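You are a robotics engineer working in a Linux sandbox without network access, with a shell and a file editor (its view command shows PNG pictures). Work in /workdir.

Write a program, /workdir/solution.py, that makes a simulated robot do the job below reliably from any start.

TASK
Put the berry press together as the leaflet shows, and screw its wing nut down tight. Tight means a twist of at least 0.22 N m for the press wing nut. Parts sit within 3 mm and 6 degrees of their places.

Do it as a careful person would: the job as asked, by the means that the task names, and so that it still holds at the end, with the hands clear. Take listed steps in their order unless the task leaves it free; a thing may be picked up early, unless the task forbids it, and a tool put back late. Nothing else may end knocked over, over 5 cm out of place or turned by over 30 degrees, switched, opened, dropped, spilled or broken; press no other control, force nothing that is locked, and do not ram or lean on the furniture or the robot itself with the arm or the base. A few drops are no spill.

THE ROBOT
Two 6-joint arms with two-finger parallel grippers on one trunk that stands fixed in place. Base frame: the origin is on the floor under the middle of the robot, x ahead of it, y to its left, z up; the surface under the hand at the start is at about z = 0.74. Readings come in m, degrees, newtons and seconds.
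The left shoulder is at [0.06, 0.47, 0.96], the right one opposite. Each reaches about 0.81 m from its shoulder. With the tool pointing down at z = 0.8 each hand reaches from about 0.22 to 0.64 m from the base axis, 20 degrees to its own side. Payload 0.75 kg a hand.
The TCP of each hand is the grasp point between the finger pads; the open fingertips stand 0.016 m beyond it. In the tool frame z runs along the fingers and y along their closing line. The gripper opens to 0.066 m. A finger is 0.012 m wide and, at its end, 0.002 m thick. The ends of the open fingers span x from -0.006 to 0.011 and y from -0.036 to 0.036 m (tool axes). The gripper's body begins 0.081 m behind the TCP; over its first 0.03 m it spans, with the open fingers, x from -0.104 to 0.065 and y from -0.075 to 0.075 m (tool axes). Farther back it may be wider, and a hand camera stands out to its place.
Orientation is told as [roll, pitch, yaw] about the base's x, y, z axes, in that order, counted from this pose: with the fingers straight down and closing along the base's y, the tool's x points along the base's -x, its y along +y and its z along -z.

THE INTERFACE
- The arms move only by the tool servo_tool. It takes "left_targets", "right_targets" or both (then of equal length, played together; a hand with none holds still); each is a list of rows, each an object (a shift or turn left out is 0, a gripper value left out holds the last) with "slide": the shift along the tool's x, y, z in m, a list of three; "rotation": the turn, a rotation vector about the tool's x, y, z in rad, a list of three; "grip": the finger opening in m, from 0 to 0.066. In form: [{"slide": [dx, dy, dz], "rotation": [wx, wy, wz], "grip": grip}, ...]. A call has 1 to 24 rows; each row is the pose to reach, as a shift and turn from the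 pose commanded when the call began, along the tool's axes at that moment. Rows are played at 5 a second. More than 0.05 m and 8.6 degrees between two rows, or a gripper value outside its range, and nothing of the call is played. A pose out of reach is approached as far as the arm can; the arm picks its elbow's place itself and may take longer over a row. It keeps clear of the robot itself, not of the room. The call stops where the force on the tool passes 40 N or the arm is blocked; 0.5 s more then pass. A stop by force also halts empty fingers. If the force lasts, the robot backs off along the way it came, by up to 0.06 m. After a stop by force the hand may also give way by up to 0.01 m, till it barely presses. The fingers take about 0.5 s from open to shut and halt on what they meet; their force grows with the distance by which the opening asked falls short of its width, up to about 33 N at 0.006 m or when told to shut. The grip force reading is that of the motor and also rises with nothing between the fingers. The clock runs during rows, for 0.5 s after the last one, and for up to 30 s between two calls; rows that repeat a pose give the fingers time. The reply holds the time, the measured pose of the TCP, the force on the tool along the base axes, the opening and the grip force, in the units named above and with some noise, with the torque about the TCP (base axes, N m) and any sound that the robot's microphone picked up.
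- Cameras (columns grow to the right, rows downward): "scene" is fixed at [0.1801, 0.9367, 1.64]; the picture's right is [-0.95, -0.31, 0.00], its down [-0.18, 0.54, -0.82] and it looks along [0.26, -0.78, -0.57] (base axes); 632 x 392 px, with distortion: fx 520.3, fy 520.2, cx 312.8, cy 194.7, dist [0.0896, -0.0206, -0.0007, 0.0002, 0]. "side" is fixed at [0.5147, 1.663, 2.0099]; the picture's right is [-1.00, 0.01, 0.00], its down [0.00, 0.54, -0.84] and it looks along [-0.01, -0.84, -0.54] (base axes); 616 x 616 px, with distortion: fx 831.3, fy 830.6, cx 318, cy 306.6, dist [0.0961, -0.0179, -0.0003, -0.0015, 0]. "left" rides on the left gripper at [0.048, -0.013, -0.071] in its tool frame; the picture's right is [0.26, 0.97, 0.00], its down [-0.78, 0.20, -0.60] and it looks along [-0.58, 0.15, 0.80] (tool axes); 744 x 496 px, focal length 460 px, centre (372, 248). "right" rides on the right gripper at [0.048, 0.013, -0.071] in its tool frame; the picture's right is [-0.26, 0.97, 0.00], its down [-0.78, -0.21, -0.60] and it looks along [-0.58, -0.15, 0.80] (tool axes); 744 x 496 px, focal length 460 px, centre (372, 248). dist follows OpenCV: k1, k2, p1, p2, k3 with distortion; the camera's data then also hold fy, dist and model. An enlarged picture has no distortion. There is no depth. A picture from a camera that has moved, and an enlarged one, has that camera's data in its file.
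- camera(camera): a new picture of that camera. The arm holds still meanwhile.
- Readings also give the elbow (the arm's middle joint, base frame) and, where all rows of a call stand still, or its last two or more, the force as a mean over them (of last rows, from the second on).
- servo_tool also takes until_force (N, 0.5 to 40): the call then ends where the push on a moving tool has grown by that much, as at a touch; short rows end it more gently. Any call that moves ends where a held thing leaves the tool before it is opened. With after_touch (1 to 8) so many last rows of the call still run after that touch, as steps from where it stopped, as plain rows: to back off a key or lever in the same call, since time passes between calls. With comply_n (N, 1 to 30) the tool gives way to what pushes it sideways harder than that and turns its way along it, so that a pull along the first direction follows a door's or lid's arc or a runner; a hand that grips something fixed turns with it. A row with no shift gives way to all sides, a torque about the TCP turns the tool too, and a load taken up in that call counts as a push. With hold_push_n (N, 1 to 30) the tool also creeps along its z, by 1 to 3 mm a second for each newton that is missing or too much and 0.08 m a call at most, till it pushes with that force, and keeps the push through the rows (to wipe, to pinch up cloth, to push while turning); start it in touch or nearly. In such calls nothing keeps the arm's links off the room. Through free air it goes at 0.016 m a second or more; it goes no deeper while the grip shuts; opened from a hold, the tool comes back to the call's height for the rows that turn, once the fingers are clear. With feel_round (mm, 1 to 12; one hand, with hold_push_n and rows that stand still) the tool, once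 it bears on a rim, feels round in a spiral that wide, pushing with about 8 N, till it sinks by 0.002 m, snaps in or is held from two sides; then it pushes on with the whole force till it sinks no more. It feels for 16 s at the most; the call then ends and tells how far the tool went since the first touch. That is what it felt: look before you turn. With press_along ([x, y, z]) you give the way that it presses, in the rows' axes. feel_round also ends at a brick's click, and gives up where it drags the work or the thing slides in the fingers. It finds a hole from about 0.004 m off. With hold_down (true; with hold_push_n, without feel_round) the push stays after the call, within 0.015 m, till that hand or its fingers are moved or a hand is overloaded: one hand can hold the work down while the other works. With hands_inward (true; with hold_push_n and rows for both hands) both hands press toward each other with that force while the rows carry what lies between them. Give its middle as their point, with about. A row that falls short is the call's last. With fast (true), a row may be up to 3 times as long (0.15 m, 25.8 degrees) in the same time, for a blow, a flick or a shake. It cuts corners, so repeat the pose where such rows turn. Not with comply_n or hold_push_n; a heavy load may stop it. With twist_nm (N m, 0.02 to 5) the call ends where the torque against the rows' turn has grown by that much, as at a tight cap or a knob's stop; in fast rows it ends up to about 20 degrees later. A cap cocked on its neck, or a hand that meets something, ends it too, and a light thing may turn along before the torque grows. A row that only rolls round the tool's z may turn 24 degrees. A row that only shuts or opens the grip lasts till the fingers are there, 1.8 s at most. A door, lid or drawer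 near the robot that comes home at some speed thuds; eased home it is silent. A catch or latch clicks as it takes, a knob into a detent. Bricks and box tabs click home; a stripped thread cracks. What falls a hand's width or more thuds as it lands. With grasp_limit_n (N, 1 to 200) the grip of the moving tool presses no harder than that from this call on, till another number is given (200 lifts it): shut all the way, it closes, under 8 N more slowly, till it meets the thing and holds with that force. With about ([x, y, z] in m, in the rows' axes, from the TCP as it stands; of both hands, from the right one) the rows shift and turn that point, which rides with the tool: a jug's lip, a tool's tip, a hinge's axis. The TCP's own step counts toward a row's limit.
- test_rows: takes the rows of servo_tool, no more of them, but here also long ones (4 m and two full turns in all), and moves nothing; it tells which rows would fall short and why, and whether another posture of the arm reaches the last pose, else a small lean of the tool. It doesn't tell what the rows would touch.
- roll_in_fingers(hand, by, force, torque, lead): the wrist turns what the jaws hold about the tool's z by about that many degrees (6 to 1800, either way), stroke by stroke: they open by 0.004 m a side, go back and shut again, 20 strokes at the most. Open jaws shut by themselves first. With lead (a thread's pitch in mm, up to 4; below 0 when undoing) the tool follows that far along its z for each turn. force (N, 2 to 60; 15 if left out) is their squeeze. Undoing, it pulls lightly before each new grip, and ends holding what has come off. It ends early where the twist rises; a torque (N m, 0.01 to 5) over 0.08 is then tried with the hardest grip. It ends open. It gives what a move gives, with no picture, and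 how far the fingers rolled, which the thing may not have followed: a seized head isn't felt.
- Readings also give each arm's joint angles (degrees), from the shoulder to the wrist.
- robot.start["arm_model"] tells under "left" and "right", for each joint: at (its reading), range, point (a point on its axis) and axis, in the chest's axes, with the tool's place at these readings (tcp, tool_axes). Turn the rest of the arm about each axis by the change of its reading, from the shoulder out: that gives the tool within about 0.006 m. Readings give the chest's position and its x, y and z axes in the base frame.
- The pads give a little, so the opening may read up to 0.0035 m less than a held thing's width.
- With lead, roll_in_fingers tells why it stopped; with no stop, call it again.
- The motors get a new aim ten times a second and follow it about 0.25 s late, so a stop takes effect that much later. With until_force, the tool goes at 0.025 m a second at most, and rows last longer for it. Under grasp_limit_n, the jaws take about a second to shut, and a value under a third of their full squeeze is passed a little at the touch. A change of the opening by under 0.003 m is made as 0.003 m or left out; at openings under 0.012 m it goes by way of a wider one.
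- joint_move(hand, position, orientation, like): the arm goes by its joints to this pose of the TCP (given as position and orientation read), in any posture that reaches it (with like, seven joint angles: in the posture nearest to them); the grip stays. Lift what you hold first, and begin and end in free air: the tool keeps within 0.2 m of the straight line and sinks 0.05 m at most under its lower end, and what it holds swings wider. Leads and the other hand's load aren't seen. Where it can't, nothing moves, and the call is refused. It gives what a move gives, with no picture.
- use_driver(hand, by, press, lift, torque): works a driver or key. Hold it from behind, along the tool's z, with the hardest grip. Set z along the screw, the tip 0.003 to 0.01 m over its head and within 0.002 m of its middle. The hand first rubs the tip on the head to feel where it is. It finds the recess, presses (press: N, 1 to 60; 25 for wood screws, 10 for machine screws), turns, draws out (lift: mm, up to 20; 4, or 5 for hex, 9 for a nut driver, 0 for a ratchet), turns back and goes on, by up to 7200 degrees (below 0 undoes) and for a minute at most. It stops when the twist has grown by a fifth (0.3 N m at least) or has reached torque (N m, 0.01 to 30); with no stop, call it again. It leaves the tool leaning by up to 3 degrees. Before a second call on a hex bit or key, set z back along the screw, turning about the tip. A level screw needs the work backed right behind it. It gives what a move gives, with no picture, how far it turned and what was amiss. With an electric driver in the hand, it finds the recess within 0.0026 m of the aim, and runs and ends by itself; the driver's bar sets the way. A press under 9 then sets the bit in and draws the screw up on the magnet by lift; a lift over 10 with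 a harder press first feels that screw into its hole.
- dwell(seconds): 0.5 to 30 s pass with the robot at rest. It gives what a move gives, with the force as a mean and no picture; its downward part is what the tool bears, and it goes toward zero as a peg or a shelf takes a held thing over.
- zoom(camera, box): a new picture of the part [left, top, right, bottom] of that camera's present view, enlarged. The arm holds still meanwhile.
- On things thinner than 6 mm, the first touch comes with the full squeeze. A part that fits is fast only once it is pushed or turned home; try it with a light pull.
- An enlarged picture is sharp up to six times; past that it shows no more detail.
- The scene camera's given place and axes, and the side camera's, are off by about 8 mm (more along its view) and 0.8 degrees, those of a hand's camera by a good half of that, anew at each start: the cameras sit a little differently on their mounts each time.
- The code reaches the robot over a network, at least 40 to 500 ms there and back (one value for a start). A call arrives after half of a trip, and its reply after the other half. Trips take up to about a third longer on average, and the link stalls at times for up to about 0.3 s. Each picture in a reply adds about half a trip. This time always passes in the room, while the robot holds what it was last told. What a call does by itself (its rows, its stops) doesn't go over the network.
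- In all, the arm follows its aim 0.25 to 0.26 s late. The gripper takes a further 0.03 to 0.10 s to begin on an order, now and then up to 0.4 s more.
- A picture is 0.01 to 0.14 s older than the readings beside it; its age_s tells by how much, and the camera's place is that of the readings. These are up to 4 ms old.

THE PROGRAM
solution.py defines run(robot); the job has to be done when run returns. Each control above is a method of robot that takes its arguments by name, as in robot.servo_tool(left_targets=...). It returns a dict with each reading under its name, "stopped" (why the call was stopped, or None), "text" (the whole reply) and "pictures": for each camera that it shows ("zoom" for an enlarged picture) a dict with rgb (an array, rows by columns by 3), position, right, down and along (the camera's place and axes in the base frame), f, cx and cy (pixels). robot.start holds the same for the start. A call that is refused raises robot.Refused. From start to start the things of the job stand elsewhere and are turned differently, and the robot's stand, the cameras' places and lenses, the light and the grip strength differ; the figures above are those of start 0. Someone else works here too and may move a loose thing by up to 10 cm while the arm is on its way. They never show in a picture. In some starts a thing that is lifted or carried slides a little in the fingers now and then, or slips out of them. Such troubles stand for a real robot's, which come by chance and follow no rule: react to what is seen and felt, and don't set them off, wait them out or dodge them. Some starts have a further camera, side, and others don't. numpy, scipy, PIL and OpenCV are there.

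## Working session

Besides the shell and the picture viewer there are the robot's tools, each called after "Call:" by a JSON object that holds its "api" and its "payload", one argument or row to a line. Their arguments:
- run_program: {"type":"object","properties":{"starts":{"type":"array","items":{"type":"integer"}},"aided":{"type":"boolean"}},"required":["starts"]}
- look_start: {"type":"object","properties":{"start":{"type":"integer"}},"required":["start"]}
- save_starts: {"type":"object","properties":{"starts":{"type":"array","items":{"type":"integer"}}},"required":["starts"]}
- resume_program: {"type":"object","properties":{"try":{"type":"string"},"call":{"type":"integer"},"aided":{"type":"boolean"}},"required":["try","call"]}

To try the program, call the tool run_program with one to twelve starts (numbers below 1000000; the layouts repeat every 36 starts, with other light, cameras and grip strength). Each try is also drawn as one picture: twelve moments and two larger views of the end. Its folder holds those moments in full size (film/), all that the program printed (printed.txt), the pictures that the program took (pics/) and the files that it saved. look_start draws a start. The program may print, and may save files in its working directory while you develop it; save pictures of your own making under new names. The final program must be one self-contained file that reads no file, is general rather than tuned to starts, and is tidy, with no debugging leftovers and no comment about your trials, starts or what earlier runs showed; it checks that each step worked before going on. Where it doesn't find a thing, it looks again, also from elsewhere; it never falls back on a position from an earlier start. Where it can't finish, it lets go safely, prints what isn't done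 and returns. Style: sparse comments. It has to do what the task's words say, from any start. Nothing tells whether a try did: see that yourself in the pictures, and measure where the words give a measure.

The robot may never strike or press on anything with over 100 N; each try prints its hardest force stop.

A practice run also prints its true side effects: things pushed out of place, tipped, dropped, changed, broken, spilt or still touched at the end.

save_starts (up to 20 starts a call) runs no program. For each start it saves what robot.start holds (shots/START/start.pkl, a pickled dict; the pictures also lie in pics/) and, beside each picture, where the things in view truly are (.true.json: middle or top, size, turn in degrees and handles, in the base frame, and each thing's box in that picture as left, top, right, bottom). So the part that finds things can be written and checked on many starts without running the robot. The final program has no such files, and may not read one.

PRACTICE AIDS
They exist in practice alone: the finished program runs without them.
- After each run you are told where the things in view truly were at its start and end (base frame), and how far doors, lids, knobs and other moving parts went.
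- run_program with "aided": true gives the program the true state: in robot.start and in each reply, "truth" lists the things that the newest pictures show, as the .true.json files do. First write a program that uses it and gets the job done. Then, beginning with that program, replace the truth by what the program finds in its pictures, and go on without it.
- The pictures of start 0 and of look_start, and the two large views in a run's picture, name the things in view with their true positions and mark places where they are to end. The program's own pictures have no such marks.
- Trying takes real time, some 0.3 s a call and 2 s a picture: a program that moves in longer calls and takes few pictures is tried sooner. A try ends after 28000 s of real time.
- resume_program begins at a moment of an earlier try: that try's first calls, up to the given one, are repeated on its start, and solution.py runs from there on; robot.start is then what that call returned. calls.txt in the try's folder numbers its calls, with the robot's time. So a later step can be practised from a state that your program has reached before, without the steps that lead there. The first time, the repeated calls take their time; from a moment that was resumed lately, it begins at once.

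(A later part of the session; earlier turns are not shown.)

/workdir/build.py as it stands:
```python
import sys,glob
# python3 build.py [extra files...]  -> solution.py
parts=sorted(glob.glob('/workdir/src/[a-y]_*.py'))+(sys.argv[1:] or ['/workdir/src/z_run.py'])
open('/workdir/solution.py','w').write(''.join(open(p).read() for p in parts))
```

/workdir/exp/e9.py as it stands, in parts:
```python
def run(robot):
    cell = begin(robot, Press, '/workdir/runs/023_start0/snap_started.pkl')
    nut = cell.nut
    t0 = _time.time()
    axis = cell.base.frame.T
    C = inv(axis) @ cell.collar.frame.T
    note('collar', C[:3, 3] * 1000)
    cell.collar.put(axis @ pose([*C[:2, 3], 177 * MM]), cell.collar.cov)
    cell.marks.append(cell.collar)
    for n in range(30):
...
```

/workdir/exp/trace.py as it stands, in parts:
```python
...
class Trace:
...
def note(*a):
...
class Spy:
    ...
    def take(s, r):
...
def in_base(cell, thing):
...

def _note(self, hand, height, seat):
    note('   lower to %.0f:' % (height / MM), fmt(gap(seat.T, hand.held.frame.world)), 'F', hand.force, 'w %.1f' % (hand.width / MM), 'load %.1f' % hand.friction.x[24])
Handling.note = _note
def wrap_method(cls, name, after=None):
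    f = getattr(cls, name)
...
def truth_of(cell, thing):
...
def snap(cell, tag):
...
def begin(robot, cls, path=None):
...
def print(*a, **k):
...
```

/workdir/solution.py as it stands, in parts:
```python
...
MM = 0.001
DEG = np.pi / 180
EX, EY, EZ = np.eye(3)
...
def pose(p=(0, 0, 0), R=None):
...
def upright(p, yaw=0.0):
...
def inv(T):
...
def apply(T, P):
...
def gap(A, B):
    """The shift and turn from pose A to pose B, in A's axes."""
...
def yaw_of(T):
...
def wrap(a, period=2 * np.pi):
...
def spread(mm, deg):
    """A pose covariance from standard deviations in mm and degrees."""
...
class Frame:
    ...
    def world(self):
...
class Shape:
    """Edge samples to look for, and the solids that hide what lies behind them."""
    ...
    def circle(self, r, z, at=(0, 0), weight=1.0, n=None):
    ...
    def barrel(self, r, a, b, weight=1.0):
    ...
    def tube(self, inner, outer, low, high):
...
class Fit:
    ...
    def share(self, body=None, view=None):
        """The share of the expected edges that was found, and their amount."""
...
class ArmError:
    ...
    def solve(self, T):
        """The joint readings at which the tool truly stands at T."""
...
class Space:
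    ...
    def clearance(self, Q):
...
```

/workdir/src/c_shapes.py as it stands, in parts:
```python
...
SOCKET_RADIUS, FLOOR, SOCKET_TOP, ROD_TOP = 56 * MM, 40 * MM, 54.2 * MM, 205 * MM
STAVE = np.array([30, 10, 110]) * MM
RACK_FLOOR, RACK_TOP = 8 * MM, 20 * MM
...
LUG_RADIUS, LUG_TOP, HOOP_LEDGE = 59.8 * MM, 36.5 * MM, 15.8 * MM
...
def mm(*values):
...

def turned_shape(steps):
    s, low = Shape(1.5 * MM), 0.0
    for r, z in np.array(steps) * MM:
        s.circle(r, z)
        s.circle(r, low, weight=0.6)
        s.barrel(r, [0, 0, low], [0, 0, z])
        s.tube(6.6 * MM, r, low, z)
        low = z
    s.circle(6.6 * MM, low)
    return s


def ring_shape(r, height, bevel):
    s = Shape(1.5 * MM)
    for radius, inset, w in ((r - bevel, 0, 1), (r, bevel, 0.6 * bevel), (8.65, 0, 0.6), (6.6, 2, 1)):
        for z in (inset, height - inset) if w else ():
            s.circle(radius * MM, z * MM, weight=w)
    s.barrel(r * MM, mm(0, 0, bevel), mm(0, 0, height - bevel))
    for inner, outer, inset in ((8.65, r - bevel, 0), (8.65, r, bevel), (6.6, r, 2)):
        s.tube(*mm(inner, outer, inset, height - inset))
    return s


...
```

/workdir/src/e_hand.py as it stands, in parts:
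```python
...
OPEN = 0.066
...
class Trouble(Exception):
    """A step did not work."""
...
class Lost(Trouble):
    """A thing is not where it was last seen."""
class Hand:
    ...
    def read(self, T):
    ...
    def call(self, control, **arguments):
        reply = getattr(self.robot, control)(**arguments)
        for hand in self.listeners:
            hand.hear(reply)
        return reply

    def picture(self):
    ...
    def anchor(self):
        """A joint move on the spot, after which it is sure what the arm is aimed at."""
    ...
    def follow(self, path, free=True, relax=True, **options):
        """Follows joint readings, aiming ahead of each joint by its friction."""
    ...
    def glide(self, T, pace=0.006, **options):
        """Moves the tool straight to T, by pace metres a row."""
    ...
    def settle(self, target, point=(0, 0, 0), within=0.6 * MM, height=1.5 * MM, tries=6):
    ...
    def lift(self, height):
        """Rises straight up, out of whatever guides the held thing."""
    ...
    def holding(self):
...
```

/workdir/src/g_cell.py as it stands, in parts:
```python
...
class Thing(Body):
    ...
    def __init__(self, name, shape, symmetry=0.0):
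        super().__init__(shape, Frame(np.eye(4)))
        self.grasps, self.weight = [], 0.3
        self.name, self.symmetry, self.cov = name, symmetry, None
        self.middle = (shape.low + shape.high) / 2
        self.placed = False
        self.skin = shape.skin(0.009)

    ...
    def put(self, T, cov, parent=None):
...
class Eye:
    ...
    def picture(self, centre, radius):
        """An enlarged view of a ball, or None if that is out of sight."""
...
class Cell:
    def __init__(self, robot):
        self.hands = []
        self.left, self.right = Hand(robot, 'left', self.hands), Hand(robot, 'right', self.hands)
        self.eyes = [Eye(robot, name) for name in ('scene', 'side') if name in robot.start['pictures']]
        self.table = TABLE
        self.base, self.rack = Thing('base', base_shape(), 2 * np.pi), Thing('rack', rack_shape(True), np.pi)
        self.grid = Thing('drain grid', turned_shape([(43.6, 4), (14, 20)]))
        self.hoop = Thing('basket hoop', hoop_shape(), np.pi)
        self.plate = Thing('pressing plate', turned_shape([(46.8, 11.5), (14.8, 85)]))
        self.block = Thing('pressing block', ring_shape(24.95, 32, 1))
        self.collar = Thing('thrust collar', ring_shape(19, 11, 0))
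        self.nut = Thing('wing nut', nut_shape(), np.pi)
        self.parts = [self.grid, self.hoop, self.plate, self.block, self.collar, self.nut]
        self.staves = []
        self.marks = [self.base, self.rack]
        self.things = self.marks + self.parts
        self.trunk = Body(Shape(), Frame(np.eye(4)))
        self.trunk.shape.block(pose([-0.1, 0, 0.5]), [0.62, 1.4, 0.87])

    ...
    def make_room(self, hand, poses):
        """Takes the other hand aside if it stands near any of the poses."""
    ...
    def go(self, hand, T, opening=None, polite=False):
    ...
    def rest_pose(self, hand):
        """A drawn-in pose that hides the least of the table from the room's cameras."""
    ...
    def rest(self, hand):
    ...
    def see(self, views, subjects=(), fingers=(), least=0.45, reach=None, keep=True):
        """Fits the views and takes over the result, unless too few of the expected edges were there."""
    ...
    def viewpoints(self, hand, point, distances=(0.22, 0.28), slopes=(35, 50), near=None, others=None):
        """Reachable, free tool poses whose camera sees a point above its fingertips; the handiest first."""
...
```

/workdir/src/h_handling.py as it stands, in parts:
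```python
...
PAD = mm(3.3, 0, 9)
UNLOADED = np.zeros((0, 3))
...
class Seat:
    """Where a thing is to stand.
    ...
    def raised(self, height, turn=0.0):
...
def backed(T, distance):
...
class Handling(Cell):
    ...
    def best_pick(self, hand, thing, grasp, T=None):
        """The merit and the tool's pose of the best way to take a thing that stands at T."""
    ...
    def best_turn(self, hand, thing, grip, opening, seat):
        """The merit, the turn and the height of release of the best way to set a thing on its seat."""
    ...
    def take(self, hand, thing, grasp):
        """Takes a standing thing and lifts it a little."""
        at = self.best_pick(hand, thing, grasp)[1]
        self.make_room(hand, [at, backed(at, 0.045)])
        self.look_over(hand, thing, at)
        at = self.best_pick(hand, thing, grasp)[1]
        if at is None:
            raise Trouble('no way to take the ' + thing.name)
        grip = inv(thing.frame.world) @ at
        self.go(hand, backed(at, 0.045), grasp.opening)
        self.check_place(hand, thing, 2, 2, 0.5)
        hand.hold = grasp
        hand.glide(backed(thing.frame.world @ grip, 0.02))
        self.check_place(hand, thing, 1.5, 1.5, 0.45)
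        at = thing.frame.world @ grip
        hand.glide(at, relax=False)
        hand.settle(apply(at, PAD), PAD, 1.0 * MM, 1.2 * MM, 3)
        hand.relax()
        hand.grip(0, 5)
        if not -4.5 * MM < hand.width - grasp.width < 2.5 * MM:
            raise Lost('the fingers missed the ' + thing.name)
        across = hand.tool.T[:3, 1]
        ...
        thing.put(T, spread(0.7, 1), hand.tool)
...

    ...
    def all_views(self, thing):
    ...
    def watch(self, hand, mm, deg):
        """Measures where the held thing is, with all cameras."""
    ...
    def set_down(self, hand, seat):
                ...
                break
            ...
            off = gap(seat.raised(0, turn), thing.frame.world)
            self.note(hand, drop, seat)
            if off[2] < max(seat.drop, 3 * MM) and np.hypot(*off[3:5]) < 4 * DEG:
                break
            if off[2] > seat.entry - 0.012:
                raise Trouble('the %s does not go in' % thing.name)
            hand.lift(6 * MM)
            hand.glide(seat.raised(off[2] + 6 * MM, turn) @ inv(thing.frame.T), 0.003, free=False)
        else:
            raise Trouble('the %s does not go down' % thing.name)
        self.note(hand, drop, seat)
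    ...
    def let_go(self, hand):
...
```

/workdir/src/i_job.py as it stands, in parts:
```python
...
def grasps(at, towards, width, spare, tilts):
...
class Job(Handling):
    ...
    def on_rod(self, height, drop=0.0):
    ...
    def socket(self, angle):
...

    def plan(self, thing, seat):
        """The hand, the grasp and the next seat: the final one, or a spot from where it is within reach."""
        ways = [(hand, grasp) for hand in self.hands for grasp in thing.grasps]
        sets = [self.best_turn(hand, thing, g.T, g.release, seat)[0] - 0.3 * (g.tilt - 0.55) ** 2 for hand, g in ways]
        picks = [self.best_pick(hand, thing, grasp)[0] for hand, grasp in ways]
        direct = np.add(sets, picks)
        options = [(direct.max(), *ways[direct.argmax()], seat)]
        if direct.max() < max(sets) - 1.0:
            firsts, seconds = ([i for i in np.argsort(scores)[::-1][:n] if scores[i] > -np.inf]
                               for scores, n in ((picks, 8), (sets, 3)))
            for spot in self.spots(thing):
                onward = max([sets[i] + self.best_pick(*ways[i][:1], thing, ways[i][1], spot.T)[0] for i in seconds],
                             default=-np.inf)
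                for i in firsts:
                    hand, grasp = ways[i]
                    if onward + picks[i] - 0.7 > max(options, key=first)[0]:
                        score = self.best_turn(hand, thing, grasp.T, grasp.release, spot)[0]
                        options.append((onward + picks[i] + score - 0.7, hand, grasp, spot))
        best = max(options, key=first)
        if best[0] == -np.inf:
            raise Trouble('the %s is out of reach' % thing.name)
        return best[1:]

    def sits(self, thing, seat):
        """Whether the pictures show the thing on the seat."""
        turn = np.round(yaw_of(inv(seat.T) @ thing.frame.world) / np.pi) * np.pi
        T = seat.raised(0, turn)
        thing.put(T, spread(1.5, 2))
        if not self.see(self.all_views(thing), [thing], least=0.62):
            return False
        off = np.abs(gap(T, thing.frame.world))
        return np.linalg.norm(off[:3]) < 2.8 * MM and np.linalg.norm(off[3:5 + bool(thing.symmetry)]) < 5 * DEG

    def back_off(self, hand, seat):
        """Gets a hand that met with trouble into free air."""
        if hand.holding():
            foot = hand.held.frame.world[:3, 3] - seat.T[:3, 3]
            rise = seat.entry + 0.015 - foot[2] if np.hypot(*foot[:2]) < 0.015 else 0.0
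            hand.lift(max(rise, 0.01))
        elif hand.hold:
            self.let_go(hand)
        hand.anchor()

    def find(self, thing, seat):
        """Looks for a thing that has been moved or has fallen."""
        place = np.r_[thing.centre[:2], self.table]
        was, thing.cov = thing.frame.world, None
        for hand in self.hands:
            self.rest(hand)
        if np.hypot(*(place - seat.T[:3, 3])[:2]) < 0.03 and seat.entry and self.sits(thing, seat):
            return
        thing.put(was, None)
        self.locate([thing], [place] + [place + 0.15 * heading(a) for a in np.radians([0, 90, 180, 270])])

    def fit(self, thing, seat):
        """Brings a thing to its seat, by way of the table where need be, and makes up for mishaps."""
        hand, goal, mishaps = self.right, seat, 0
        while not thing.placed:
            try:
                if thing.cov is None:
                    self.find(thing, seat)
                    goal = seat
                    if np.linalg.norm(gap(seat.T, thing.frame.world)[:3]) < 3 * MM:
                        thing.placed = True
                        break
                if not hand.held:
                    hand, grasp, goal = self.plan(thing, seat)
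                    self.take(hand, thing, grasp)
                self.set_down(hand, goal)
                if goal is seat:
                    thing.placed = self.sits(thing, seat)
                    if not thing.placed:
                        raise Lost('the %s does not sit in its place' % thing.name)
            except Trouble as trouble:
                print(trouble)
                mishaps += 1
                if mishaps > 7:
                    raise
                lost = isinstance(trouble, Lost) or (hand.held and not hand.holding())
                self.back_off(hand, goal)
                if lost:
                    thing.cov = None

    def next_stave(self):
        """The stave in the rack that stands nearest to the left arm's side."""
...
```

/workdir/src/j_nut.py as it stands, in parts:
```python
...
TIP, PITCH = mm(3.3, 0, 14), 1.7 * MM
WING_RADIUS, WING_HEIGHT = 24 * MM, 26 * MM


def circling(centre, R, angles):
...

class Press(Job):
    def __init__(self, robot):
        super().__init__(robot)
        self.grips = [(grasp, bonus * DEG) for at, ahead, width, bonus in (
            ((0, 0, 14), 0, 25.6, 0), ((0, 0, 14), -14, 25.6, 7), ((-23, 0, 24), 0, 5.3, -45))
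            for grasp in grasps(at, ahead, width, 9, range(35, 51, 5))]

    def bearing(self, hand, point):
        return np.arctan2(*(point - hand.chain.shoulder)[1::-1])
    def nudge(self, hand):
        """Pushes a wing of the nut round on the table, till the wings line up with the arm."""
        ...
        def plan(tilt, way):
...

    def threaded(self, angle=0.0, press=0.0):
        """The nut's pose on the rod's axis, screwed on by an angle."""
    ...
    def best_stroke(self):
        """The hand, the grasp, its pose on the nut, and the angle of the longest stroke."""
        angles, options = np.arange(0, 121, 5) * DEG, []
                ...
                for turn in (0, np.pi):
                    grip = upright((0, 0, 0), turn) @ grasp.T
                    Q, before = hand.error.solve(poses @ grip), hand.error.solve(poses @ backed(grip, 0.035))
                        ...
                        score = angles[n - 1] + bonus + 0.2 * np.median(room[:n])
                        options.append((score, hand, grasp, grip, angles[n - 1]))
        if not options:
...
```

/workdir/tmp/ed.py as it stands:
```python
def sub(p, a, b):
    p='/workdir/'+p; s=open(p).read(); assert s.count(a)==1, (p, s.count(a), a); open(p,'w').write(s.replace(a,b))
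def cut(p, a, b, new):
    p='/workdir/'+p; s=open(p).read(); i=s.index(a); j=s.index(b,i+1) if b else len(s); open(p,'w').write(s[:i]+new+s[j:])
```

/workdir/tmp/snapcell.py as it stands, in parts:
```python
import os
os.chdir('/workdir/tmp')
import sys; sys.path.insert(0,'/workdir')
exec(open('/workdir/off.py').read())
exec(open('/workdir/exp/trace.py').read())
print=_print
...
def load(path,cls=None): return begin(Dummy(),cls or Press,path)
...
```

View /workdir/start0/pics/000_scene.png

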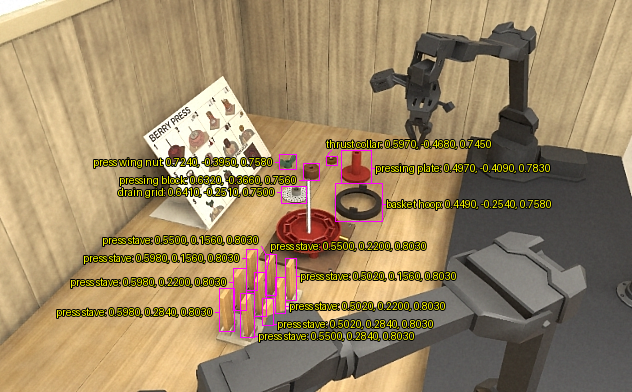

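```bash
cd /workdir && cat > tmp/e_1.py <<'EOF'
import sys; sys.path.insert(0,'/workdir/tmp')
from ed import *
cut('src/c_shapes.py','def turned_shape(steps):','def ring_shape','''def turned_shape(steps, bevel=0.0):
    s, low = Shape(1.5 * MM), 0.0
    if bevel:
        s.circle((steps[0][0] - bevel) * MM, 0, weight=0.6)
        s.tube(*mm(6.6, steps[0][0] - bevel, 0, bevel))
        low = bevel * MM
    for r, z in np.array(steps) * MM:
        s.circle(r, z)
        s.circle(r, low, weight=0.4)
        s.barrel(r, [0, 0, low], [0, 0, z])
        s.tube(6.6 * MM, r, low, z)
        low = z
    s.circle(6.6 * MM, low)
    return s


''')
sub('src/g_cell.py',"turned_shape([(46.8, 11.5), (14.8, 85)])","turned_shape([(46.8, 11.5), (14.8, 85)], 1.0)")
sub('src/g_cell.py',"        self.placed = False\n","        self.placed, self.home = False, None\n")
sub('src/e_hand.py',"""        reply = getattr(self.robot, control)(**arguments)
""","""        try:
            reply = getattr(self.robot, control)(**arguments)
        except self.robot.Refused as refusal:
            raise Trouble('the %s arm refused a move: %s' % (self.name, refusal))
""")
sub('src/h_handling.py',"""        grip = inv(thing.frame.world) @ at
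        self.go(hand, backed(at, 0.045), grasp.opening)""","""        grip, thing.home = inv(thing.frame.world) @ at, thing.frame.world
        self.go(hand, backed(at, 0.045), grasp.opening)""")
sub('src/h_handling.py',"""        self.note(hand, drop, seat)
        self.let_go(hand)
        thing.put(seat.raised(0, turn), spread(1, 1))
""","""        self.note(hand, drop, seat)
        if seat.stroke:
            self.watch(hand, 1, 2)
            down = gap(seat.T, thing.frame.world)[2] - 3 * MM
            poses = [seat.raised(down, turn - a) @ inv(thing.frame.T) for a in np.linspace(0, seat.stroke, 25)[1:]]
            hand.follow(hand.error.solve(poses), free=False, relax=False)
        self.let_go(hand)
        thing.put(seat.raised(0, turn - seat.stroke), spread(1, 1))
""")
cut('src/i_job.py','    def back_off(self, hand, seat):','    def find(self','''    def back_off(self, hand, seat):
        """Gets a hand that met with trouble into free air."""
        if hand.holding():
            foot = hand.held.frame.world[:3, 3] - seat.T[:3, 3]
            rise = seat.entry + 0.015 - foot[2] if np.hypot(*foot[:2]) < 0.015 else 0.0
            hand.lift(max(rise, 0.01))
        elif hand.hold:
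            self.let_go(hand)
        for arm in self.hands:
            arm.anchor()

    def put_aside(self, hand):
        """Stands the held thing on the table."""
        thing = hand.held
        spots = list(self.spots(thing))
        if abs(thing.home[2, 3] - self.table) < 3 * MM:
            spots.append(Seat(upright(np.r_[thing.home[:2, 3], self.table], yaw_of(thing.home))))
        if not spots:
            raise Trouble('no free place for the ' + thing.name)
        grip = inv(thing.frame.T)
        self.set_down(hand, max(spots, key=lambda spot: self.best_turn(hand, thing, grip, hand.hold.release, spot)[0]))

''')
cut('src/i_job.py','    def fit(self, thing, seat):','    def next_stave','''    def fit(self, thing, seat):
        """Brings a thing to its seat, by way of the table where need be, and makes up for mishaps."""
        hand, goal, mishaps, misses, shaken = self.right, seat, 0, 0, None
        while not thing.placed:
            try:
                if shaken:
                    lost = isinstance(shaken, Lost) or (hand.held and not hand.holding())
                    self.back_off(hand, goal)
                    thing.cov, shaken = None if lost else thing.cov, None
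                if thing.cov is None:
                    self.find(thing, seat)
                elif not hand.held:
                    hand, grasp, goal = self.plan(thing, seat)
                    self.take(hand, thing, grasp)
                    misses = 0
                elif misses % 3 == 2:
                    self.put_aside(hand)
                else:
                    self.set_down(hand, goal)
                    if goal is seat and not self.sits(thing, seat):
                        raise Lost('the %s does not sit in its place' % thing.name)
            except Trouble as trouble:
                print(trouble)
                mishaps, misses, shaken = mishaps + 1, misses + 1, shaken if isinstance(shaken, Lost) else trouble
                if mishaps > 9:
                    raise

''')
sub('src/i_job.py',"""        return np.linalg.norm(off[:3]) < 2.8 * MM and np.linalg.norm(off[3:5 + bool(thing.symmetry)]) < 5 * DEG
""","""        thing.placed = np.linalg.norm(off[:3]) < 2.8 * MM and np.linalg.norm(off[3:5 + bool(thing.symmetry)]) < 5 * DEG
        return thing.placed
""")
cut('src/j_nut.py','class Press(Job):','    def bearing','''class Press(Job):
    def __init__(self, robot):
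        super().__init__(robot)
        self.wing_grasps = [(grasp, abs(ahead) * DEG) for ahead in (0, -12)
                            for grasp in grasps((-23, 0, 24), 0, 5.3, 9, range(35, 56, 5))
                            for grasp.T in [upright((0, 0, 0), ahead * DEG) @ grasp.T]]

''')
cut('src/j_nut.py','    def threaded(self',None,'''    def plan(self, thing, seat):
        for _ in range(4 * (thing is self.nut)):
            T = thing.frame.world
            hand = self.left if T[1, 3] > 0 else self.right
            lined_up = upright(T[:3, 3], self.bearing(hand, T[:3, 3]))
            now, best = (max(self.best_pick(hand, thing, g, P)[0] for g in thing.grasps) for P in (T, lined_up))
            if now > min(best - 0.15, -0.6):
                break
            self.nudge(hand)
            self.find(thing, seat)
        return super().plan(thing, seat)

    def sits(self, thing, seat):
        if thing is not self.nut:
            return super().sits(thing, seat)
        thing.put(seat.raised(0, yaw_of(inv(seat.T) @ thing.frame.world)), spread(1, 1))
        thing.placed = self.sight_nut(self.all_views(thing), 1.5, 5) and self.nut_gap() < THREAD + 3 * MM
        return thing.placed

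    def threaded(self, angle=0.0, press=0.0):
        """The nut's pose on the rod's axis, screwed on by an angle."""
        T = inv(self.base.frame.T) @ self.nut.frame.world
        return self.base.frame.T @ upright(EZ * (T[2, 3] - press - angle * PITCH / (2 * np.pi)), yaw_of(T) - angle)

    def nut_gap(self):
        return gap(self.base.frame.T, self.nut.frame.world)[2] - NUT_SEAT

    def sight_nut(self, views, mm, deg):
        """Measures the nut on the rod; where it does not fit as expected, tries it at all angles."""
        nut, T = self.nut, self.threaded()
        nut.put(T, spread([0.15, 0.15, mm], [0.4, 0.4, deg]))
        if self.see(views, [nut], least=0.68):
            return True
        options = []
        for angle in np.arange(0, np.pi, 15 * DEG):
            nut.put(T @ upright((0, 0, 0), angle), spread([0.2, 0.2, 1.5], [0.5, 0.5, 6]))
            fit = self.see(views, [nut], keep=False)
            options.append((fit.share(nut)[0], fit.result[nut.frame]))
        nut.put(max(options, key=first)[1], nut.cov)
        if self.see(views, [nut], least=0.55):
            return True
        nut.put(T, nut.cov)
        return False

    def best_stroke(self, way):
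        """The hand, the grasp, its pose on the nut, and the angle of the longest stroke."""
        angles, options = way * np.arange(0, 121, 5) * DEG, []
        poses = np.array([self.threaded(a) for a in angles])
        for hand in self.hands:
            for grasp, cost in self.wing_grasps:
                space = self.space(hand, [self.nut], grasp.opening, UNLOADED, [])
                for turn in (0, np.pi):
                    grip = upright((0, 0, 0), turn) @ grasp.T
                    Q, before = hand.error.solve(poses @ grip), hand.error.solve(poses @ backed(grip, 0.035))
                    room = np.minimum(hand.chain.room(Q), hand.chain.room(before))
                    n = np.argmin(np.r_[room > 5 * DEG, False])
                    n = n and np.argmin(np.r_[space.clearance(Q[:n]) > 2 * MM, False])
                    if n > 3:
                        score = abs(angles[n - 1]) - 2 * cost + 0.2 * np.median(room[:n])
                        options.append((score, hand, grasp, grip, angles[n - 1]))
        if not options:
            raise Trouble('no hand can turn the wing nut')
        return max(options, key=first)[1:]

    def stroke(self, way=1):
        """Turns the nut by a wing as far as one hand can; tells whether it held against the shut jaws."""
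        nut = self.nut
        hand, grasp, grip, angle = self.best_stroke(way)
        self.make_room(hand, [backed(self.threaded(a) @ grip, back) for a in (0, angle / 2, angle) for back in (0.035, 0)])
        self.go(hand, backed(self.threaded() @ grip, 0.035), grasp.opening)
        planned = yaw_of(nut.frame.world)
        if not self.sight_nut([hand.picture()], 0.7, 3):
            raise Lost('cannot make out the wing nut on the rod')
        if abs(wrap(yaw_of(nut.frame.world) - planned)) > 10 * DEG:
            return False
        at, hand.hold = self.threaded() @ grip, copy.copy(grasp)
        hand.glide(at, relax=False)
        hand.settle(apply(at, PAD), PAD, 1.2 * MM, 1.5 * MM, 2)
        if not -3.5 * MM < hand.grip(0, 3) - grasp.width < 7 * MM:
            raise Lost('the fingers missed the wing nut')
        poses = np.array([self.threaded(a, 1.5 * MM) for a in np.linspace(0, angle, int(abs(angle) / (5 * DEG) + 1.5))[1:]])
        for piece in np.array_split(poses, np.ceil(len(poses) / 6)):
            hand.follow(hand.error.solve(piece @ grip), free=False, relax=False)
            pried = hand.width - grasp.width
            if pried > 6 * MM:
                break
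        nut.put(piece[-1] @ pose(EZ * 1.5 * MM) @ upright((0, 0, 0), way * min(3.2 * pried / MM, 35) * DEG), nut.cov)
        self.note(hand, angle, pried)
        hand.hold.release = max(grasp.release, hand.width + 10 * MM)
        self.let_go(hand)
        if not self.sight_nut([hand.picture()], 0.7, 8):
            raise Lost('cannot make out the wing nut on the rod')
        return pried > 2.5 * MM

    def screw_down(self):
        """Screws till the nut lies on the collar and its wing pries the jaws open."""
        centre = gap(self.base.frame.T, self.collar.frame.T)[:2]
        self.collar.put(self.base.frame.T @ pose([*centre, COLLAR_SEAT]), self.collar.cov)
        self.marks.append(self.collar)
        shaken, jams = False, 0
        for _ in range(60):
            try:
                if shaken:
                    for hand in self.hands:
                        if hand.hold:
                            self.let_go(hand)
                        hand.anchor()
                    self.look_at_nut()
                    shaken = False
                if self.stroke():
                    self.look_at_nut()
                    if self.nut_gap() < 1.2 * MM:
                        return
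                    jams += 1
                    if jams > 3:
                        break
                    self.stroke(-1)
            except Trouble as trouble:
                print(trouble)
                shaken = True
        raise Trouble('the wing nut does not come down tight')

    def look_at_nut(self):
        for hand in self.hands:
            self.go(hand, (self.viewpoints(hand, self.nut.centre, (0.21, 0.27), (15, 30)) or [self.rest_pose(hand)])[0], OPEN)
        if not self.sight_nut(self.all_views(self.nut), 1.5, 5):
            raise Lost('cannot make out the wing nut on the rod')
''')
sub('src/j_nut.py',"WING_RADIUS, WING_HEIGHT = 24 * MM, 26 * MM\n","WING_RADIUS, WING_HEIGHT = 24 * MM, 26 * MM\nTHREAD = 10 * MM  # from where the nut meets the thread down to its seat\n")
sub('src/c_shapes.py',"STAVE = np.array","PLATE_SEAT, BLOCK_SEAT, COLLAR_SEAT, NUT_SEAT = np.array([60, 145, 177, 188]) * MM\nSTAVE = np.array")
open('/workdir/src/z_run.py','w').write('''

# ---------------------------------------------------------------- the leaflet's steps

def steps(press):
    """Each step's name, and what does it."""
    def staves(angles):
        for angle in angles:
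            press.fit(press.next_stave(), press.socket(angle))

    def hoop():
        T = press.base.frame.T @ upright([0, 0, FLOOR + STAVE[2] - HOOP_LEDGE], np.pi / 2)
        press.fit(press.hoop, Seat(T, HOOP_LEDGE))

    def nut():
        seat = press.on_rod(NUT_SEAT + THREAD)
        seat.stroke = 90 * DEG
        press.fit(press.nut, seat)

    return [('finding the parts', press.survey),
            ('the drain grid', lambda: press.fit(press.grid, press.on_rod(FLOOR, 24 * MM))),
            ('the far staves', lambda: staves((20, 60, 340, 300))),
            ('the near staves', lambda: staves((100, 220, 180, 260, 140))),
            ('the hoop', hoop),
            ('the plate', lambda: press.fit(press.plate, press.on_rod(PLATE_SEAT, 12 * MM))),
            ('the block', lambda: press.fit(press.block, press.on_rod(BLOCK_SEAT))),
            ('the collar', lambda: press.fit(press.collar, press.on_rod(COLLAR_SEAT))),
            ('starting the wing nut', nut),
            ('screwing the wing nut tight', press.screw_down)]


def run(robot):
    press = Press(robot)
    todo = steps(press)
    try:
        while todo:
            todo[0][1]()
            todo.pop(0)
        print('The press is put together and its wing nut is tight.')
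    except Trouble as trouble:
        print('Gave up, as %s. Not done: %s.' % (trouble, ', '.join(name for name, _ in todo)))
    press.withdraw()
''')
sub('src/i_job.py',"    def next_stave(self):",'''    def withdraw(self):
        """Sets down what is still held and takes both hands away."""
        for hand in self.hands:
            for move in (lambda: hand.holding() and self.put_aside(hand),
                         lambda: hand.hold and not hand.holding() and self.let_go(hand),
                         lambda: self.rest(hand)):
                try:
                    move()
                except Trouble as trouble:
                    print(trouble)

    def next_stave(self):''')
sub('exp/trace.py',"""def _note(self, hand, height, seat):
""","""def _note(self, hand, height, seat):
    if not isinstance(seat, Seat):
        return note('STROKE', hand.name[0], 't%.0f a%.0f pried %.1f Mz %.2f' % (hand.hold.tilt / DEG, height / DEG, seat / MM, hand.torque @ hand.tool.T[:3, 2]), in_base(self, self.nut)[14:], truth_of(self, self.nut)[:34])
""")
open('/workdir/exp/full.py','w').write('''
_steps_fit = Job.fit
def _fit(self, thing, seat):
    _steps_fit(self, thing, seat)
    self.count = getattr(self, 'count', 0) + 1
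    snap(self, '%02d' % sum(t.placed for t in self.things))
Job.fit = _fit
wrap_method(Press, 'nudge', lambda c, r, t, h: note('nudged', h.name))
wrap_method(Press, 'sits', lambda c, r, t, th, seat: th is c.nut and note('SITS', r, th.name, in_base(c, th), truth_of(c, th)))
wrap_method(Job, 'find', lambda c, r, t, th, seat: note('FOUND', th.name, in_base(c, th), truth_of(c, th)))

def run(robot):
    import traceback
    t0 = _time.time()
    press = begin(robot, Press, RESUME)
    todo = steps(press)
    if RESUME:
        n = sum(t.placed for t in press.things)
        if n < 10:
            order = (20, 60, 340, 300, 100, 220, 180, 260, 140)[max(n - 1, 0):]
            todo = todo[1:2] * (n == 0) + [('staves', lambda: [press.fit(press.next_stave(), press.socket(a)) for a in order])] + todo[4:]
        else:
            todo = todo[n - 6:]
    try:
        while todo:
            todo[0][1]()
            if todo[0][0].startswith('finding'): snap(press, '00')
            todo.pop(0)
        print('DONE', in_base(press, press.nut), truth_of(press, press.nut))
    except Trouble as trouble:
        print('Gave up, as %s. Not done: %s.' % (trouble, ', '.join(name for name, _ in todo)))
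        snap(press, 'end')
    except Exception:
        print('CRASH', traceback.format_exc())
        snap(press, 'end')
    press.withdraw()
    print('real %.0f s, robot %.0f s, calls %d' % (_time.time() - t0, Trace.t, Trace.calls))
RESUME = None
''')
EOF
python3 tmp/e_1.py && python3 - <<'EOF'
import sys; sys.path.insert(0,'/workdir/tmp')
from ed import *
cut('src/j_nut.py','        self.wing_grasps = [','    def bearing','''        self.wing_grasps = [(grasp, ahead * DEG) for ahead in (0, 12)
                            for grasp in grasps((-23, 0, 24), 0, 5.3, 9, range(35, 56, 5))]

''')
sub('src/j_nut.py',"""            for grasp, cost in self.wing_grasps:""","""            for grasp, ahead in self.wing_grasps:""")
sub('src/j_nut.py',"grip = upright((0, 0, 0), turn) @ grasp.T","grip = upright((0, 0, 0), turn - way * ahead) @ grasp.T")
sub('src/j_nut.py',"- 2 * cost +","- 2 * ahead +")
sub('src/j_nut.py',"""        poses = np.array([self.threaded(a, 1.5 * MM) for a in np.linspace(0, angle, int(abs(angle) / (5 * DEG) + 1.5))[1:]])
        for piece in np.array_split(poses, np.ceil(len(poses) / 6)):
            hand.follow(hand.error.solve(piece @ grip), free=False, relax=False)
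            pried = hand.width - grasp.width
            if pried > 6 * MM:
                break
        nut.put(piece[-1] @ pose(EZ * 1.5 * MM) @ upright((0, 0, 0), way * min(3.2 * pried / MM, 35) * DEG), nut.cov)
""","""        angles = np.linspace(0, angle, int(abs(angle) / (5 * DEG) + 1.5))[1:]
        for piece in np.array_split(angles, np.ceil(len(angles) / 6)):
            poses = np.array([self.threaded(a, 1.5 * MM) for a in piece]) @ grip
            hand.follow(hand.error.solve(poses), free=False, relax=False)
            pried = hand.width - grasp.width
            if pried > 6 * MM:
                break
        nut.put(self.threaded(piece[-1] + way * (ahead - np.clip(5 * pried / MM, 0, 45) * DEG)), nut.cov)
""")
sub('src/j_nut.py',"options.append((score, hand, grasp, grip, angles[n - 1]))","options.append((score, hand, grasp, grip, ahead, angles[n - 1]))")
sub('src/j_nut.py',"hand, grasp, grip, angle = self.best_stroke(way)","hand, grasp, grip, ahead, angle = self.best_stroke(way)")
sub('src/j_nut.py','"""The hand, the grasp, its pose on the nut, and the angle of the longest stroke."""','"""The hand, the grasp, its pose on the nut, its lead and the angle of the longest stroke."""')
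EOF
echo "RESUME = '/workdir/runs/021_start0/snap_collar.pkl'" > tmp/res.py
python3 build.py exp/trace.py src/z_run.py exp/full.py tmp/res.py && python3 -c "import ast;ast.parse(open('/workdir/solution.py').read())" && cat tmp/snapcell.py off.py; python3 -m pyflakes solution.py 2>&1 | head
```

```text
import os
os.chdir('/workdir/tmp')
import sys; sys.path.insert(0,'/workdir')
exec(open('/workdir/off.py').read())
exec(open('/workdir/exp/trace.py').read())
print=_print
class Dummy: 
    start={}; Refused=Exception
def load(path,cls=None): return begin(Dummy(),cls or Press,path)
def load_see(path,cls=None,after=True):
    pre,vs,subs,a,k,post=pickle.load(open(path,'rb'))
    s=(post if after and post else pre)
    start=s['start'] or os.path.join(os.path.dirname(path),'start.pkl')
    spy=Dummy(); spy.start=pickle.load(open(start,'rb'))
    cell=(cls or Press)(spy); restore(cell,s)
    views=[]
    for name,png,f,c in vs:
        o=[x for x in cell.hands+cell.eyes if x.name==name][0]
        v=View(dict(rgb=cv2.imdecode(png,1),f=f,cx=c[0]+.5,cy=c[1]+.5,position=[0,0,0],right=EX,down=EY,along=EZ),getattr(o,'camera',None) or o.frame)
        views.append(v)
    return cell,views,[cell.things[i] for i in subs],a,k
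# offline cell from true places
exec(open('/workdir/dev.py').read())
class R:
    def __init__(s,i): s.start=pickle.load(open(f'/workdir/shots/{i}/start.pkl','rb'))
def truths(i):
    out={}
    for f in glob.glob(f'/workdir/shots/{i}/pics/*.true.json'):
        d=json.load(open(f))
        for t in (d if isinstance(d,list) else d.get('things',[])): out[t['name']]=t
    return out
def park(cell,h): h.read(cell.rest_pose(h))
def offline(i,cls=None):
    cell=(cls or Handling)(R(i))
    cell.base.put(upright([.53,-.05,.74]),spread(1,1)); cell.rack.put(upright([.55,.22,.74]),spread(1,1)); cell.unpack()
    tr=truths(i)
    for t in cell.parts:
        k=[v for n,v in tr.items() if t.name in n]
        if k: t.put(upright([*k[0]['centre'][:2],.74],k[0]['yaw']*DEG),spread(1,1))
    for h in cell.hands: park(cell,h)
    return cell
python3.13: No module named pyflakes
```

```bash
cd /workdir && python3 - <<'EOF'
import sys; sys.path.insert(0,'/workdir/tmp')
from ed import *
sub('src/i_job.py',"""                    lost = isinstance(shaken, Lost) or (hand.held and not hand.holding())
                    self.back_off(hand, goal)
                    thing.cov, shaken = None if lost else thing.cov, None
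""","""                    self.back_off(hand, goal)
                    shaken = False
""")
sub('src/i_job.py',"self.right, seat, 0, 0, None","self.right, seat, 0, 0, False")
sub('src/i_job.py',"""                mishaps, misses, shaken = mishaps + 1, misses + 1, shaken if isinstance(shaken, Lost) else trouble
""","""                mishaps, misses, shaken = mishaps + 1, misses + 1, True
                if isinstance(trouble, Lost) or (hand.held and not hand.holding()):
                    thing.cov = None
""")
EOF
python3 build.py exp/trace.py src/z_run.py exp/full.py tmp/res.py && cat > tmp/t1.py <<'EOF'
exec(open('/workdir/tmp/snapcell.py').read())
c=load('/workdir/runs/023_start0/snap_started.pkl')
import time
tot=0
for n in range(12):
    t=time.time()
    hand,grasp,grip,ahead,angle=c.best_stroke(1)
    print(hand.name,round(grasp.tilt/DEG),round(ahead/DEG),round(angle/DEG),in_base(c,c.nut),'%.1f'%(time.time()-t))
    c.nut.put(c.threaded(angle+ahead),c.nut.cov)
worst=[]
for y in range(0,180,5):
    c.nut.put(c.base.frame.T@upright(EZ*.189,y*DEG),c.nut.cov)
    try: r=c.best_stroke(1); worst.append((y,r[0].name[0],round(r[3]/DEG),round(r[4]/DEG)))
    except Trouble: worst.append((y,None))
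print(worst)
EOF
python3 tmp/t1.py
```

```text
left 55 12 80 xyz [ -0.    0.1 197.9] yaw -0.3 tilt 0.2 0.1
right 45 0 110 xyz [  0.   -0.  197.5] yaw -92.3 tilt 0.0 0.2
left 55 0 70 xyz [ -0.    0.  196.9] yaw 157.7 tilt 0.0 0.1
right 45 0 110 xyz [ -0.   -0.  196.6] yaw 87.7 tilt 0.0 0.2
left 55 0 70 xyz [ -0.    0.  196.1] yaw -22.3 tilt 0.0 0.1
right 45 0 110 xyz [ -0.    0.  195.8] yaw -92.3 tilt 0.0 0.2
left 45 0 65 xyz [ -0.    0.  195.2] yaw 157.7 tilt 0.0 0.1
right 45 0 115 xyz [  0.   -0.  194.9] yaw 92.7 tilt 0.0 0.2
left 45 0 65 xyz [ -0.   -0.  194.4] yaw -22.3 tilt 0.0 0.1
right 45 0 115 xyz [  0.   -0.  194.1] yaw -87.3 tilt 0.0 0.2
left 45 0 65 xyz [ -0.   -0.  193.5] yaw 157.7 tilt 0.0 0.1
right 45 0 115 xyz [ -0.   -0.  193.2] yaw 92.7 tilt 0.0 0.2
[(0, 'l', 12, 80), (5, 'l', 12, 85), (10, 'r', 0, 35), (15, 'r', 0, 40), (20, 'r', 0, 45), (25, 'r', 0, 50), (30, 'r', 0, 55), (35, 'r', 0, 60), (40, 'r', 0, 65), (45, 'r', 0, 70), (50, 'r', 0, 75), (55, 'r', 0, 80), (60, 'r', 0, 85), (65, 'r', 0, 90), (70, 'r', 0, 95), (75, 'r', 0, 100), (80, 'r', 0, 105), (85, 'r', 0, 110), (90, 'r', 0, 115), (95, 'r', 0, 120), (100, 'r', 0, 120), (105, 'r', 0, 120), (110, 'r', 12, 120), (115, 'r', 12, 120), (120, 'r', 12, 120), (125, 'l', 0, 40), (130, 'l', 0, 40), (135, 'l', 0, 45), (140, 'l', 0, 50), (145, 'l', 0, 55), (150, 'l', 0, 60), (155, 'l', 0, 65), (160, 'l', 0, 70), (165, 'l', 0, 75), (170, 'l', 0, 80), (175, 'l', 0, 85)]
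```

Call:
{"api": "resume_program", "payload": {
  "try": "021_start0",
  "call": 869,
  "aided": true
}}

```text
start 0: the program ran to its end; ended at 2346 s after 424 calls; force stops 0; side effects: none; picture: runs/030_start0/film.png
truly, at the start (base frame, m): press stave middle [0.502, 0.284, 0.803], turned -90.0 degrees; press stave middle [0.502, 0.22, 0.803], turned -90.0 degrees; press stave middle [0.502, 0.156, 0.803], turned -90.0 degrees; press stave middle [0.55, 0.284, 0.803], turned -90.0 degrees; press stave middle [0.55, 0.22, 0.803], turned -90.0 degrees; press stave middle [0.55, 0.156, 0.803], turned -90.0 degrees; press stave middle [0.598, 0.284, 0.803], turned -90.0 degrees; press stave middle [0.598, 0.22, 0.803], turned -90.0 degrees; press stave middle [0.598, 0.156, 0.803], turned -90.0 degrees; drain grid middle [0.641, -0.251, 0.75], turned -78.0 degrees; basket hoop middle [0.449, -0.254, 0.758], turned -88.0 degrees; pressing plate middle [0.497, -0.409, 0.783], turned -74.0 degrees; pressing block middle [0.632, -0.366, 0.756], turned -81.0 degrees; thrust collar middle [0.597, -0.468, 0.745], turned -83.0 degrees; press wing nut middle [0.724, -0.395, 0.758], turned -124.0 degrees
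truly, at the end (base frame, m): press stave middle [0.582, -0.031, 0.835], turned -70.0 degrees; press stave middle [0.558, -0.098, 0.835], turned -150.0 degrees; press stave middle [0.474, -0.05, 0.835], turned -90.0 degrees; press stave middle [0.558, -0.002, 0.835], turned -28.0 degrees; press stave middle [0.521, 0.006, 0.835], turned 10.0 degrees; press stave middle [0.52, -0.105, 0.835], turned 170.0 degrees; press stave middle [0.582, -0.069, 0.835], turned -110.0 degrees; press stave middle [0.487, -0.086, 0.835], turned -49.0 degrees; press stave middle [0.487, -0.014, 0.835], turned -130.0 degrees; drain grid middle [0.531, -0.05, 0.79], turned 23.0 degrees; basket hoop middle [0.531, -0.05, 0.893], turned 90.0 degrees; pressing plate middle [0.529, -0.05, 0.842], turned 2.0 degrees; pressing block middle [0.531, -0.049, 0.901], turned 12.0 degrees; thrust collar middle [0.53, -0.05, 0.922], turned -30.0 degrees; press wing nut middle [0.53, -0.05, 0.946], turned -121.0 degrees
DONE xyz [  0.   -0.1 188.1] yaw 59.0 tilt 0.4 TRUE [  0.   0. 206.] yaw -121.0 tilt 0; believed [  0.1  -0.1 205.5]
real 690 s, robot 2345 s, calls 1293
```

```bash
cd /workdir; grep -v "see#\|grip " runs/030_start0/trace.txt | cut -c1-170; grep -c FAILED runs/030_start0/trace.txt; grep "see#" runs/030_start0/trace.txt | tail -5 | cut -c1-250
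```

```text
[879 1501s] nudged right
[886 1525s] FOUND wing nut xyz [ 199.2 -345.5   -0.4] yaw 18.3 tilt 0.1 TRUE [ 199. -346.   18.] yaw -161.0 tilt 0; believed [ 199.3 -345.5   17. ]
[886 1525s] plan wing nut right tilt 40 direct 0.3s
[913 1582s]    lower to 0: (-0.4 0.1 0.7 | -0.3 -0.3 80.2) F [-10.5  -6.2  -0.7] w 24.8 load 0.3
[924 1596s] SITS True wing nut xyz [ -0.    0.  197.8] yaw -10.0 tilt 0.1 TRUE [  0.   0. 215.] yaw 170.0 tilt 0; believed [  0.    0.1 215.3]
[924 1596s] SNAP 15 call 924
[936 1627s] STROKE l t55 a85 pried -0.2 Mz -0.20 .  197.3] yaw -94.3 tilt 0.0 TRUE [  0.   0. 215.] yaw 86.0 til
[950 1653s] STROKE r t50 a110 pried -0.2 Mz 0.03 .  196.5] yaw 155.7 tilt 0.0 TRUE [  0.   0. 214.] yaw -24.0 ti
[966 1688s] STROKE l t55 a70 pried -0.2 Mz -0.01 .  196.4] yaw 85.6 tilt 0.0 TRUE [  0.   0. 214.] yaw -95.0 ti
[979 1713s] STROKE r t50 a110 pried -0.2 Mz 0.04 .  195.7] yaw -24.8 tilt 0.0 TRUE [  0.   0. 213.] yaw 155.0 ti
[995 1748s] STROKE l t55 a70 pried -0.2 Mz 0.02 .  195.6] yaw -94.5 tilt 0.0 TRUE [  0.   0. 213.] yaw 86.0 til
[1008 1773s] STROKE r t50 a110 pried -0.2 Mz 0.11 .  194.9] yaw 155.5 tilt 0.0 TRUE [  0.   0. 213.] yaw -24.0 ti
[1025 1808s] STROKE l t55 a70 pried -0.2 Mz 0.02 .  194.7] yaw 85.9 tilt 0.0 TRUE [  0.   0. 212.] yaw -94.0 ti
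[1038 1834s] STROKE r t50 a110 pried -0.2 Mz 0.08 .  193.9] yaw -23.9 tilt 0.0 TRUE [  0.   0. 212.] yaw 156.0 ti
[1055 1869s] STROKE l t50 a65 pried -0.2 Mz -0.01  194.] yaw -88.3 tilt 0.0 TRUE [  0.   0. 211.] yaw 92.0 til
[1068 1894s] STROKE r t45 a115 pried -0.1 Mz -0.17 .  193.1] yaw 156.6 tilt 0.0 TRUE [  0.   0. 211.] yaw -23.0 ti
[1084 1928s] STROKE l t50 a65 pried -0.2 Mz -0.10 .  193.1] yaw 92.7 tilt 0.0 TRUE [  0.   0. 211.] yaw -87.0 ti
[1097 1952s] STROKE r t45 a115 pried -0.1 Mz -0.22 .  192.3] yaw -22.8 tilt 0.0 TRUE [  0.   0. 210.] yaw 157.0 ti
[1113 1986s] STROKE l t50 a65 pried -0.2 Mz 0.01 .  192.3] yaw -87.3 tilt 0.0 TRUE [  0.   0. 210.] yaw 93.0 til
[1127 2012s] STROKE r t45 a115 pried -0.1 Mz -0.10 .  191.4] yaw 157.1 tilt 0.0 TRUE [  0.   0. 209.] yaw -23.0 ti
[1143 2045s] STROKE l t50 a65 pried -0.2 Mz -0.05 .  191.4] yaw 92.5 tilt 0.0 TRUE [  0.   0. 209.] yaw -88.0 ti
[1158 2072s] STROKE r t45 a115 pried -0.2 Mz -0.20 .  190.6] yaw -22.9 tilt 0.0 TRUE [  0.   0. 208.] yaw 157.0 ti
[1176 2108s] STROKE l t50 a65 pried -0.2 Mz -0.11 .  190.7] yaw -87.3 tilt 0.0 TRUE [  0.   0. 208.] yaw 93.0 til
[1189 2133s] STROKE r t45 a115 pried -0.1 Mz -0.17 .  189.7] yaw 157.7 tilt 0.0 TRUE [  0.   0. 208.] yaw -22.0 ti
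[1204 2166s] STROKE l t45 a65 pried -0.2 Mz -0.09 .  189.9] yaw 93.2 tilt 0.0 TRUE [  0.   0. 207.] yaw -87.0 ti
[1218 2192s] STROKE r t45 a115 pried -0.2 Mz -0.17  189.] yaw -22.0 tilt 0.0 TRUE [  0.   0. 207.] yaw 158.0 ti
[1235 2227s] STROKE l t50 a70 pried -0.2 Mz -0.13 .  188.9] yaw -91.8 tilt 0.0 TRUE [  0.   0. 206.] yaw 88.0 til
[1250 2254s] STROKE r t40 a110 pried -0.2 Mz -0.17 .  188.2] yaw 158.0 tilt 0.0 TRUE [  0.   0. 206.] yaw -22.0 ti
[1266 2289s] STROKE l t50 a70 pried -0.2 Mz -0.10 .  188.1] yaw 88.6 tilt 0.0 TRUE [  0.   0. 206.] yaw -91.0 ti
[1279 2312s] STROKE r t40 a110 pried 9.4 Mz -0.50 .  187.9] yaw 73.2 tilt 0.0 TRUE [  0.   0. 206.] yaw -121.0 t
[1288 2323s] PRINT DONE xyz [  0.   -0.1 188.1] yaw 59.0 tilt 0.4 TRUE [  0.   0. 206.] yaw -121.0 tilt 0; believed [  0.1  -0.1 205.5]
[1293 2345s] PRINT real 690 s, robot 2345 s, calls 1293
0
[1261 2279s] see#196 sight_nut le/base:0.72(3) le/ollar:0.83(57) le/g nut:0.87(157) > left(-0.0 -0.0 0.1 | -0.0 -0.0 0.0) wing nut(0.1 -0.0 -0.0 | -0.2 0.1 0.8) 0.1s
[1270 2294s] see#197 sight_nut le/base:0.00(4) le/ollar:0.90(60) le/g nut:0.82(164) > left(0.4 0.1 -0.0 | -0.0 -0.1 0.0) wing nut(0.1 -0.2 -0.1 | 0.3 -0.0 -0.1) 0.1s
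[1273 2301s] see#198 sight_nut ri/base:0.17(6) ri/rack:0.67(41) ri/ollar:0.88(64) ri/g nut:0.80(177) > right(0.1 -0.1 -0.2 | -0.0 -0.1 -0.0) wing nut(-0.1 -0.3 -0.1 | 0.3 -0.2 -0.3) 0.1s
[1283 2317s] see#199 sight_nut ri/base:0.69(16) ri/ollar:0.92(36) ri/g nut:0.77(151) > right(0.0 0.2 0.6 | 0.1 -0.0 -0.1) wing nut(-0.1 -0.1 0.2 | 0.5 0.1 -14.1) 0.1s
[1288 2323s] see#200 sight_nut le/base:1.00(17) le/ollar:0.92(31) le/g nut:0.84(96) ri/base:0.93(14) ri/ollar:0.94(39) ri/g nut:0.80(130) si/base:0.84(535) si/ollar:0.84(22) si/g nut:0.80(62) > left(0.3 0.2 0.2 | -0.0 0.0 -0.0) right(0.1 0.2 0.2 | 0.
```

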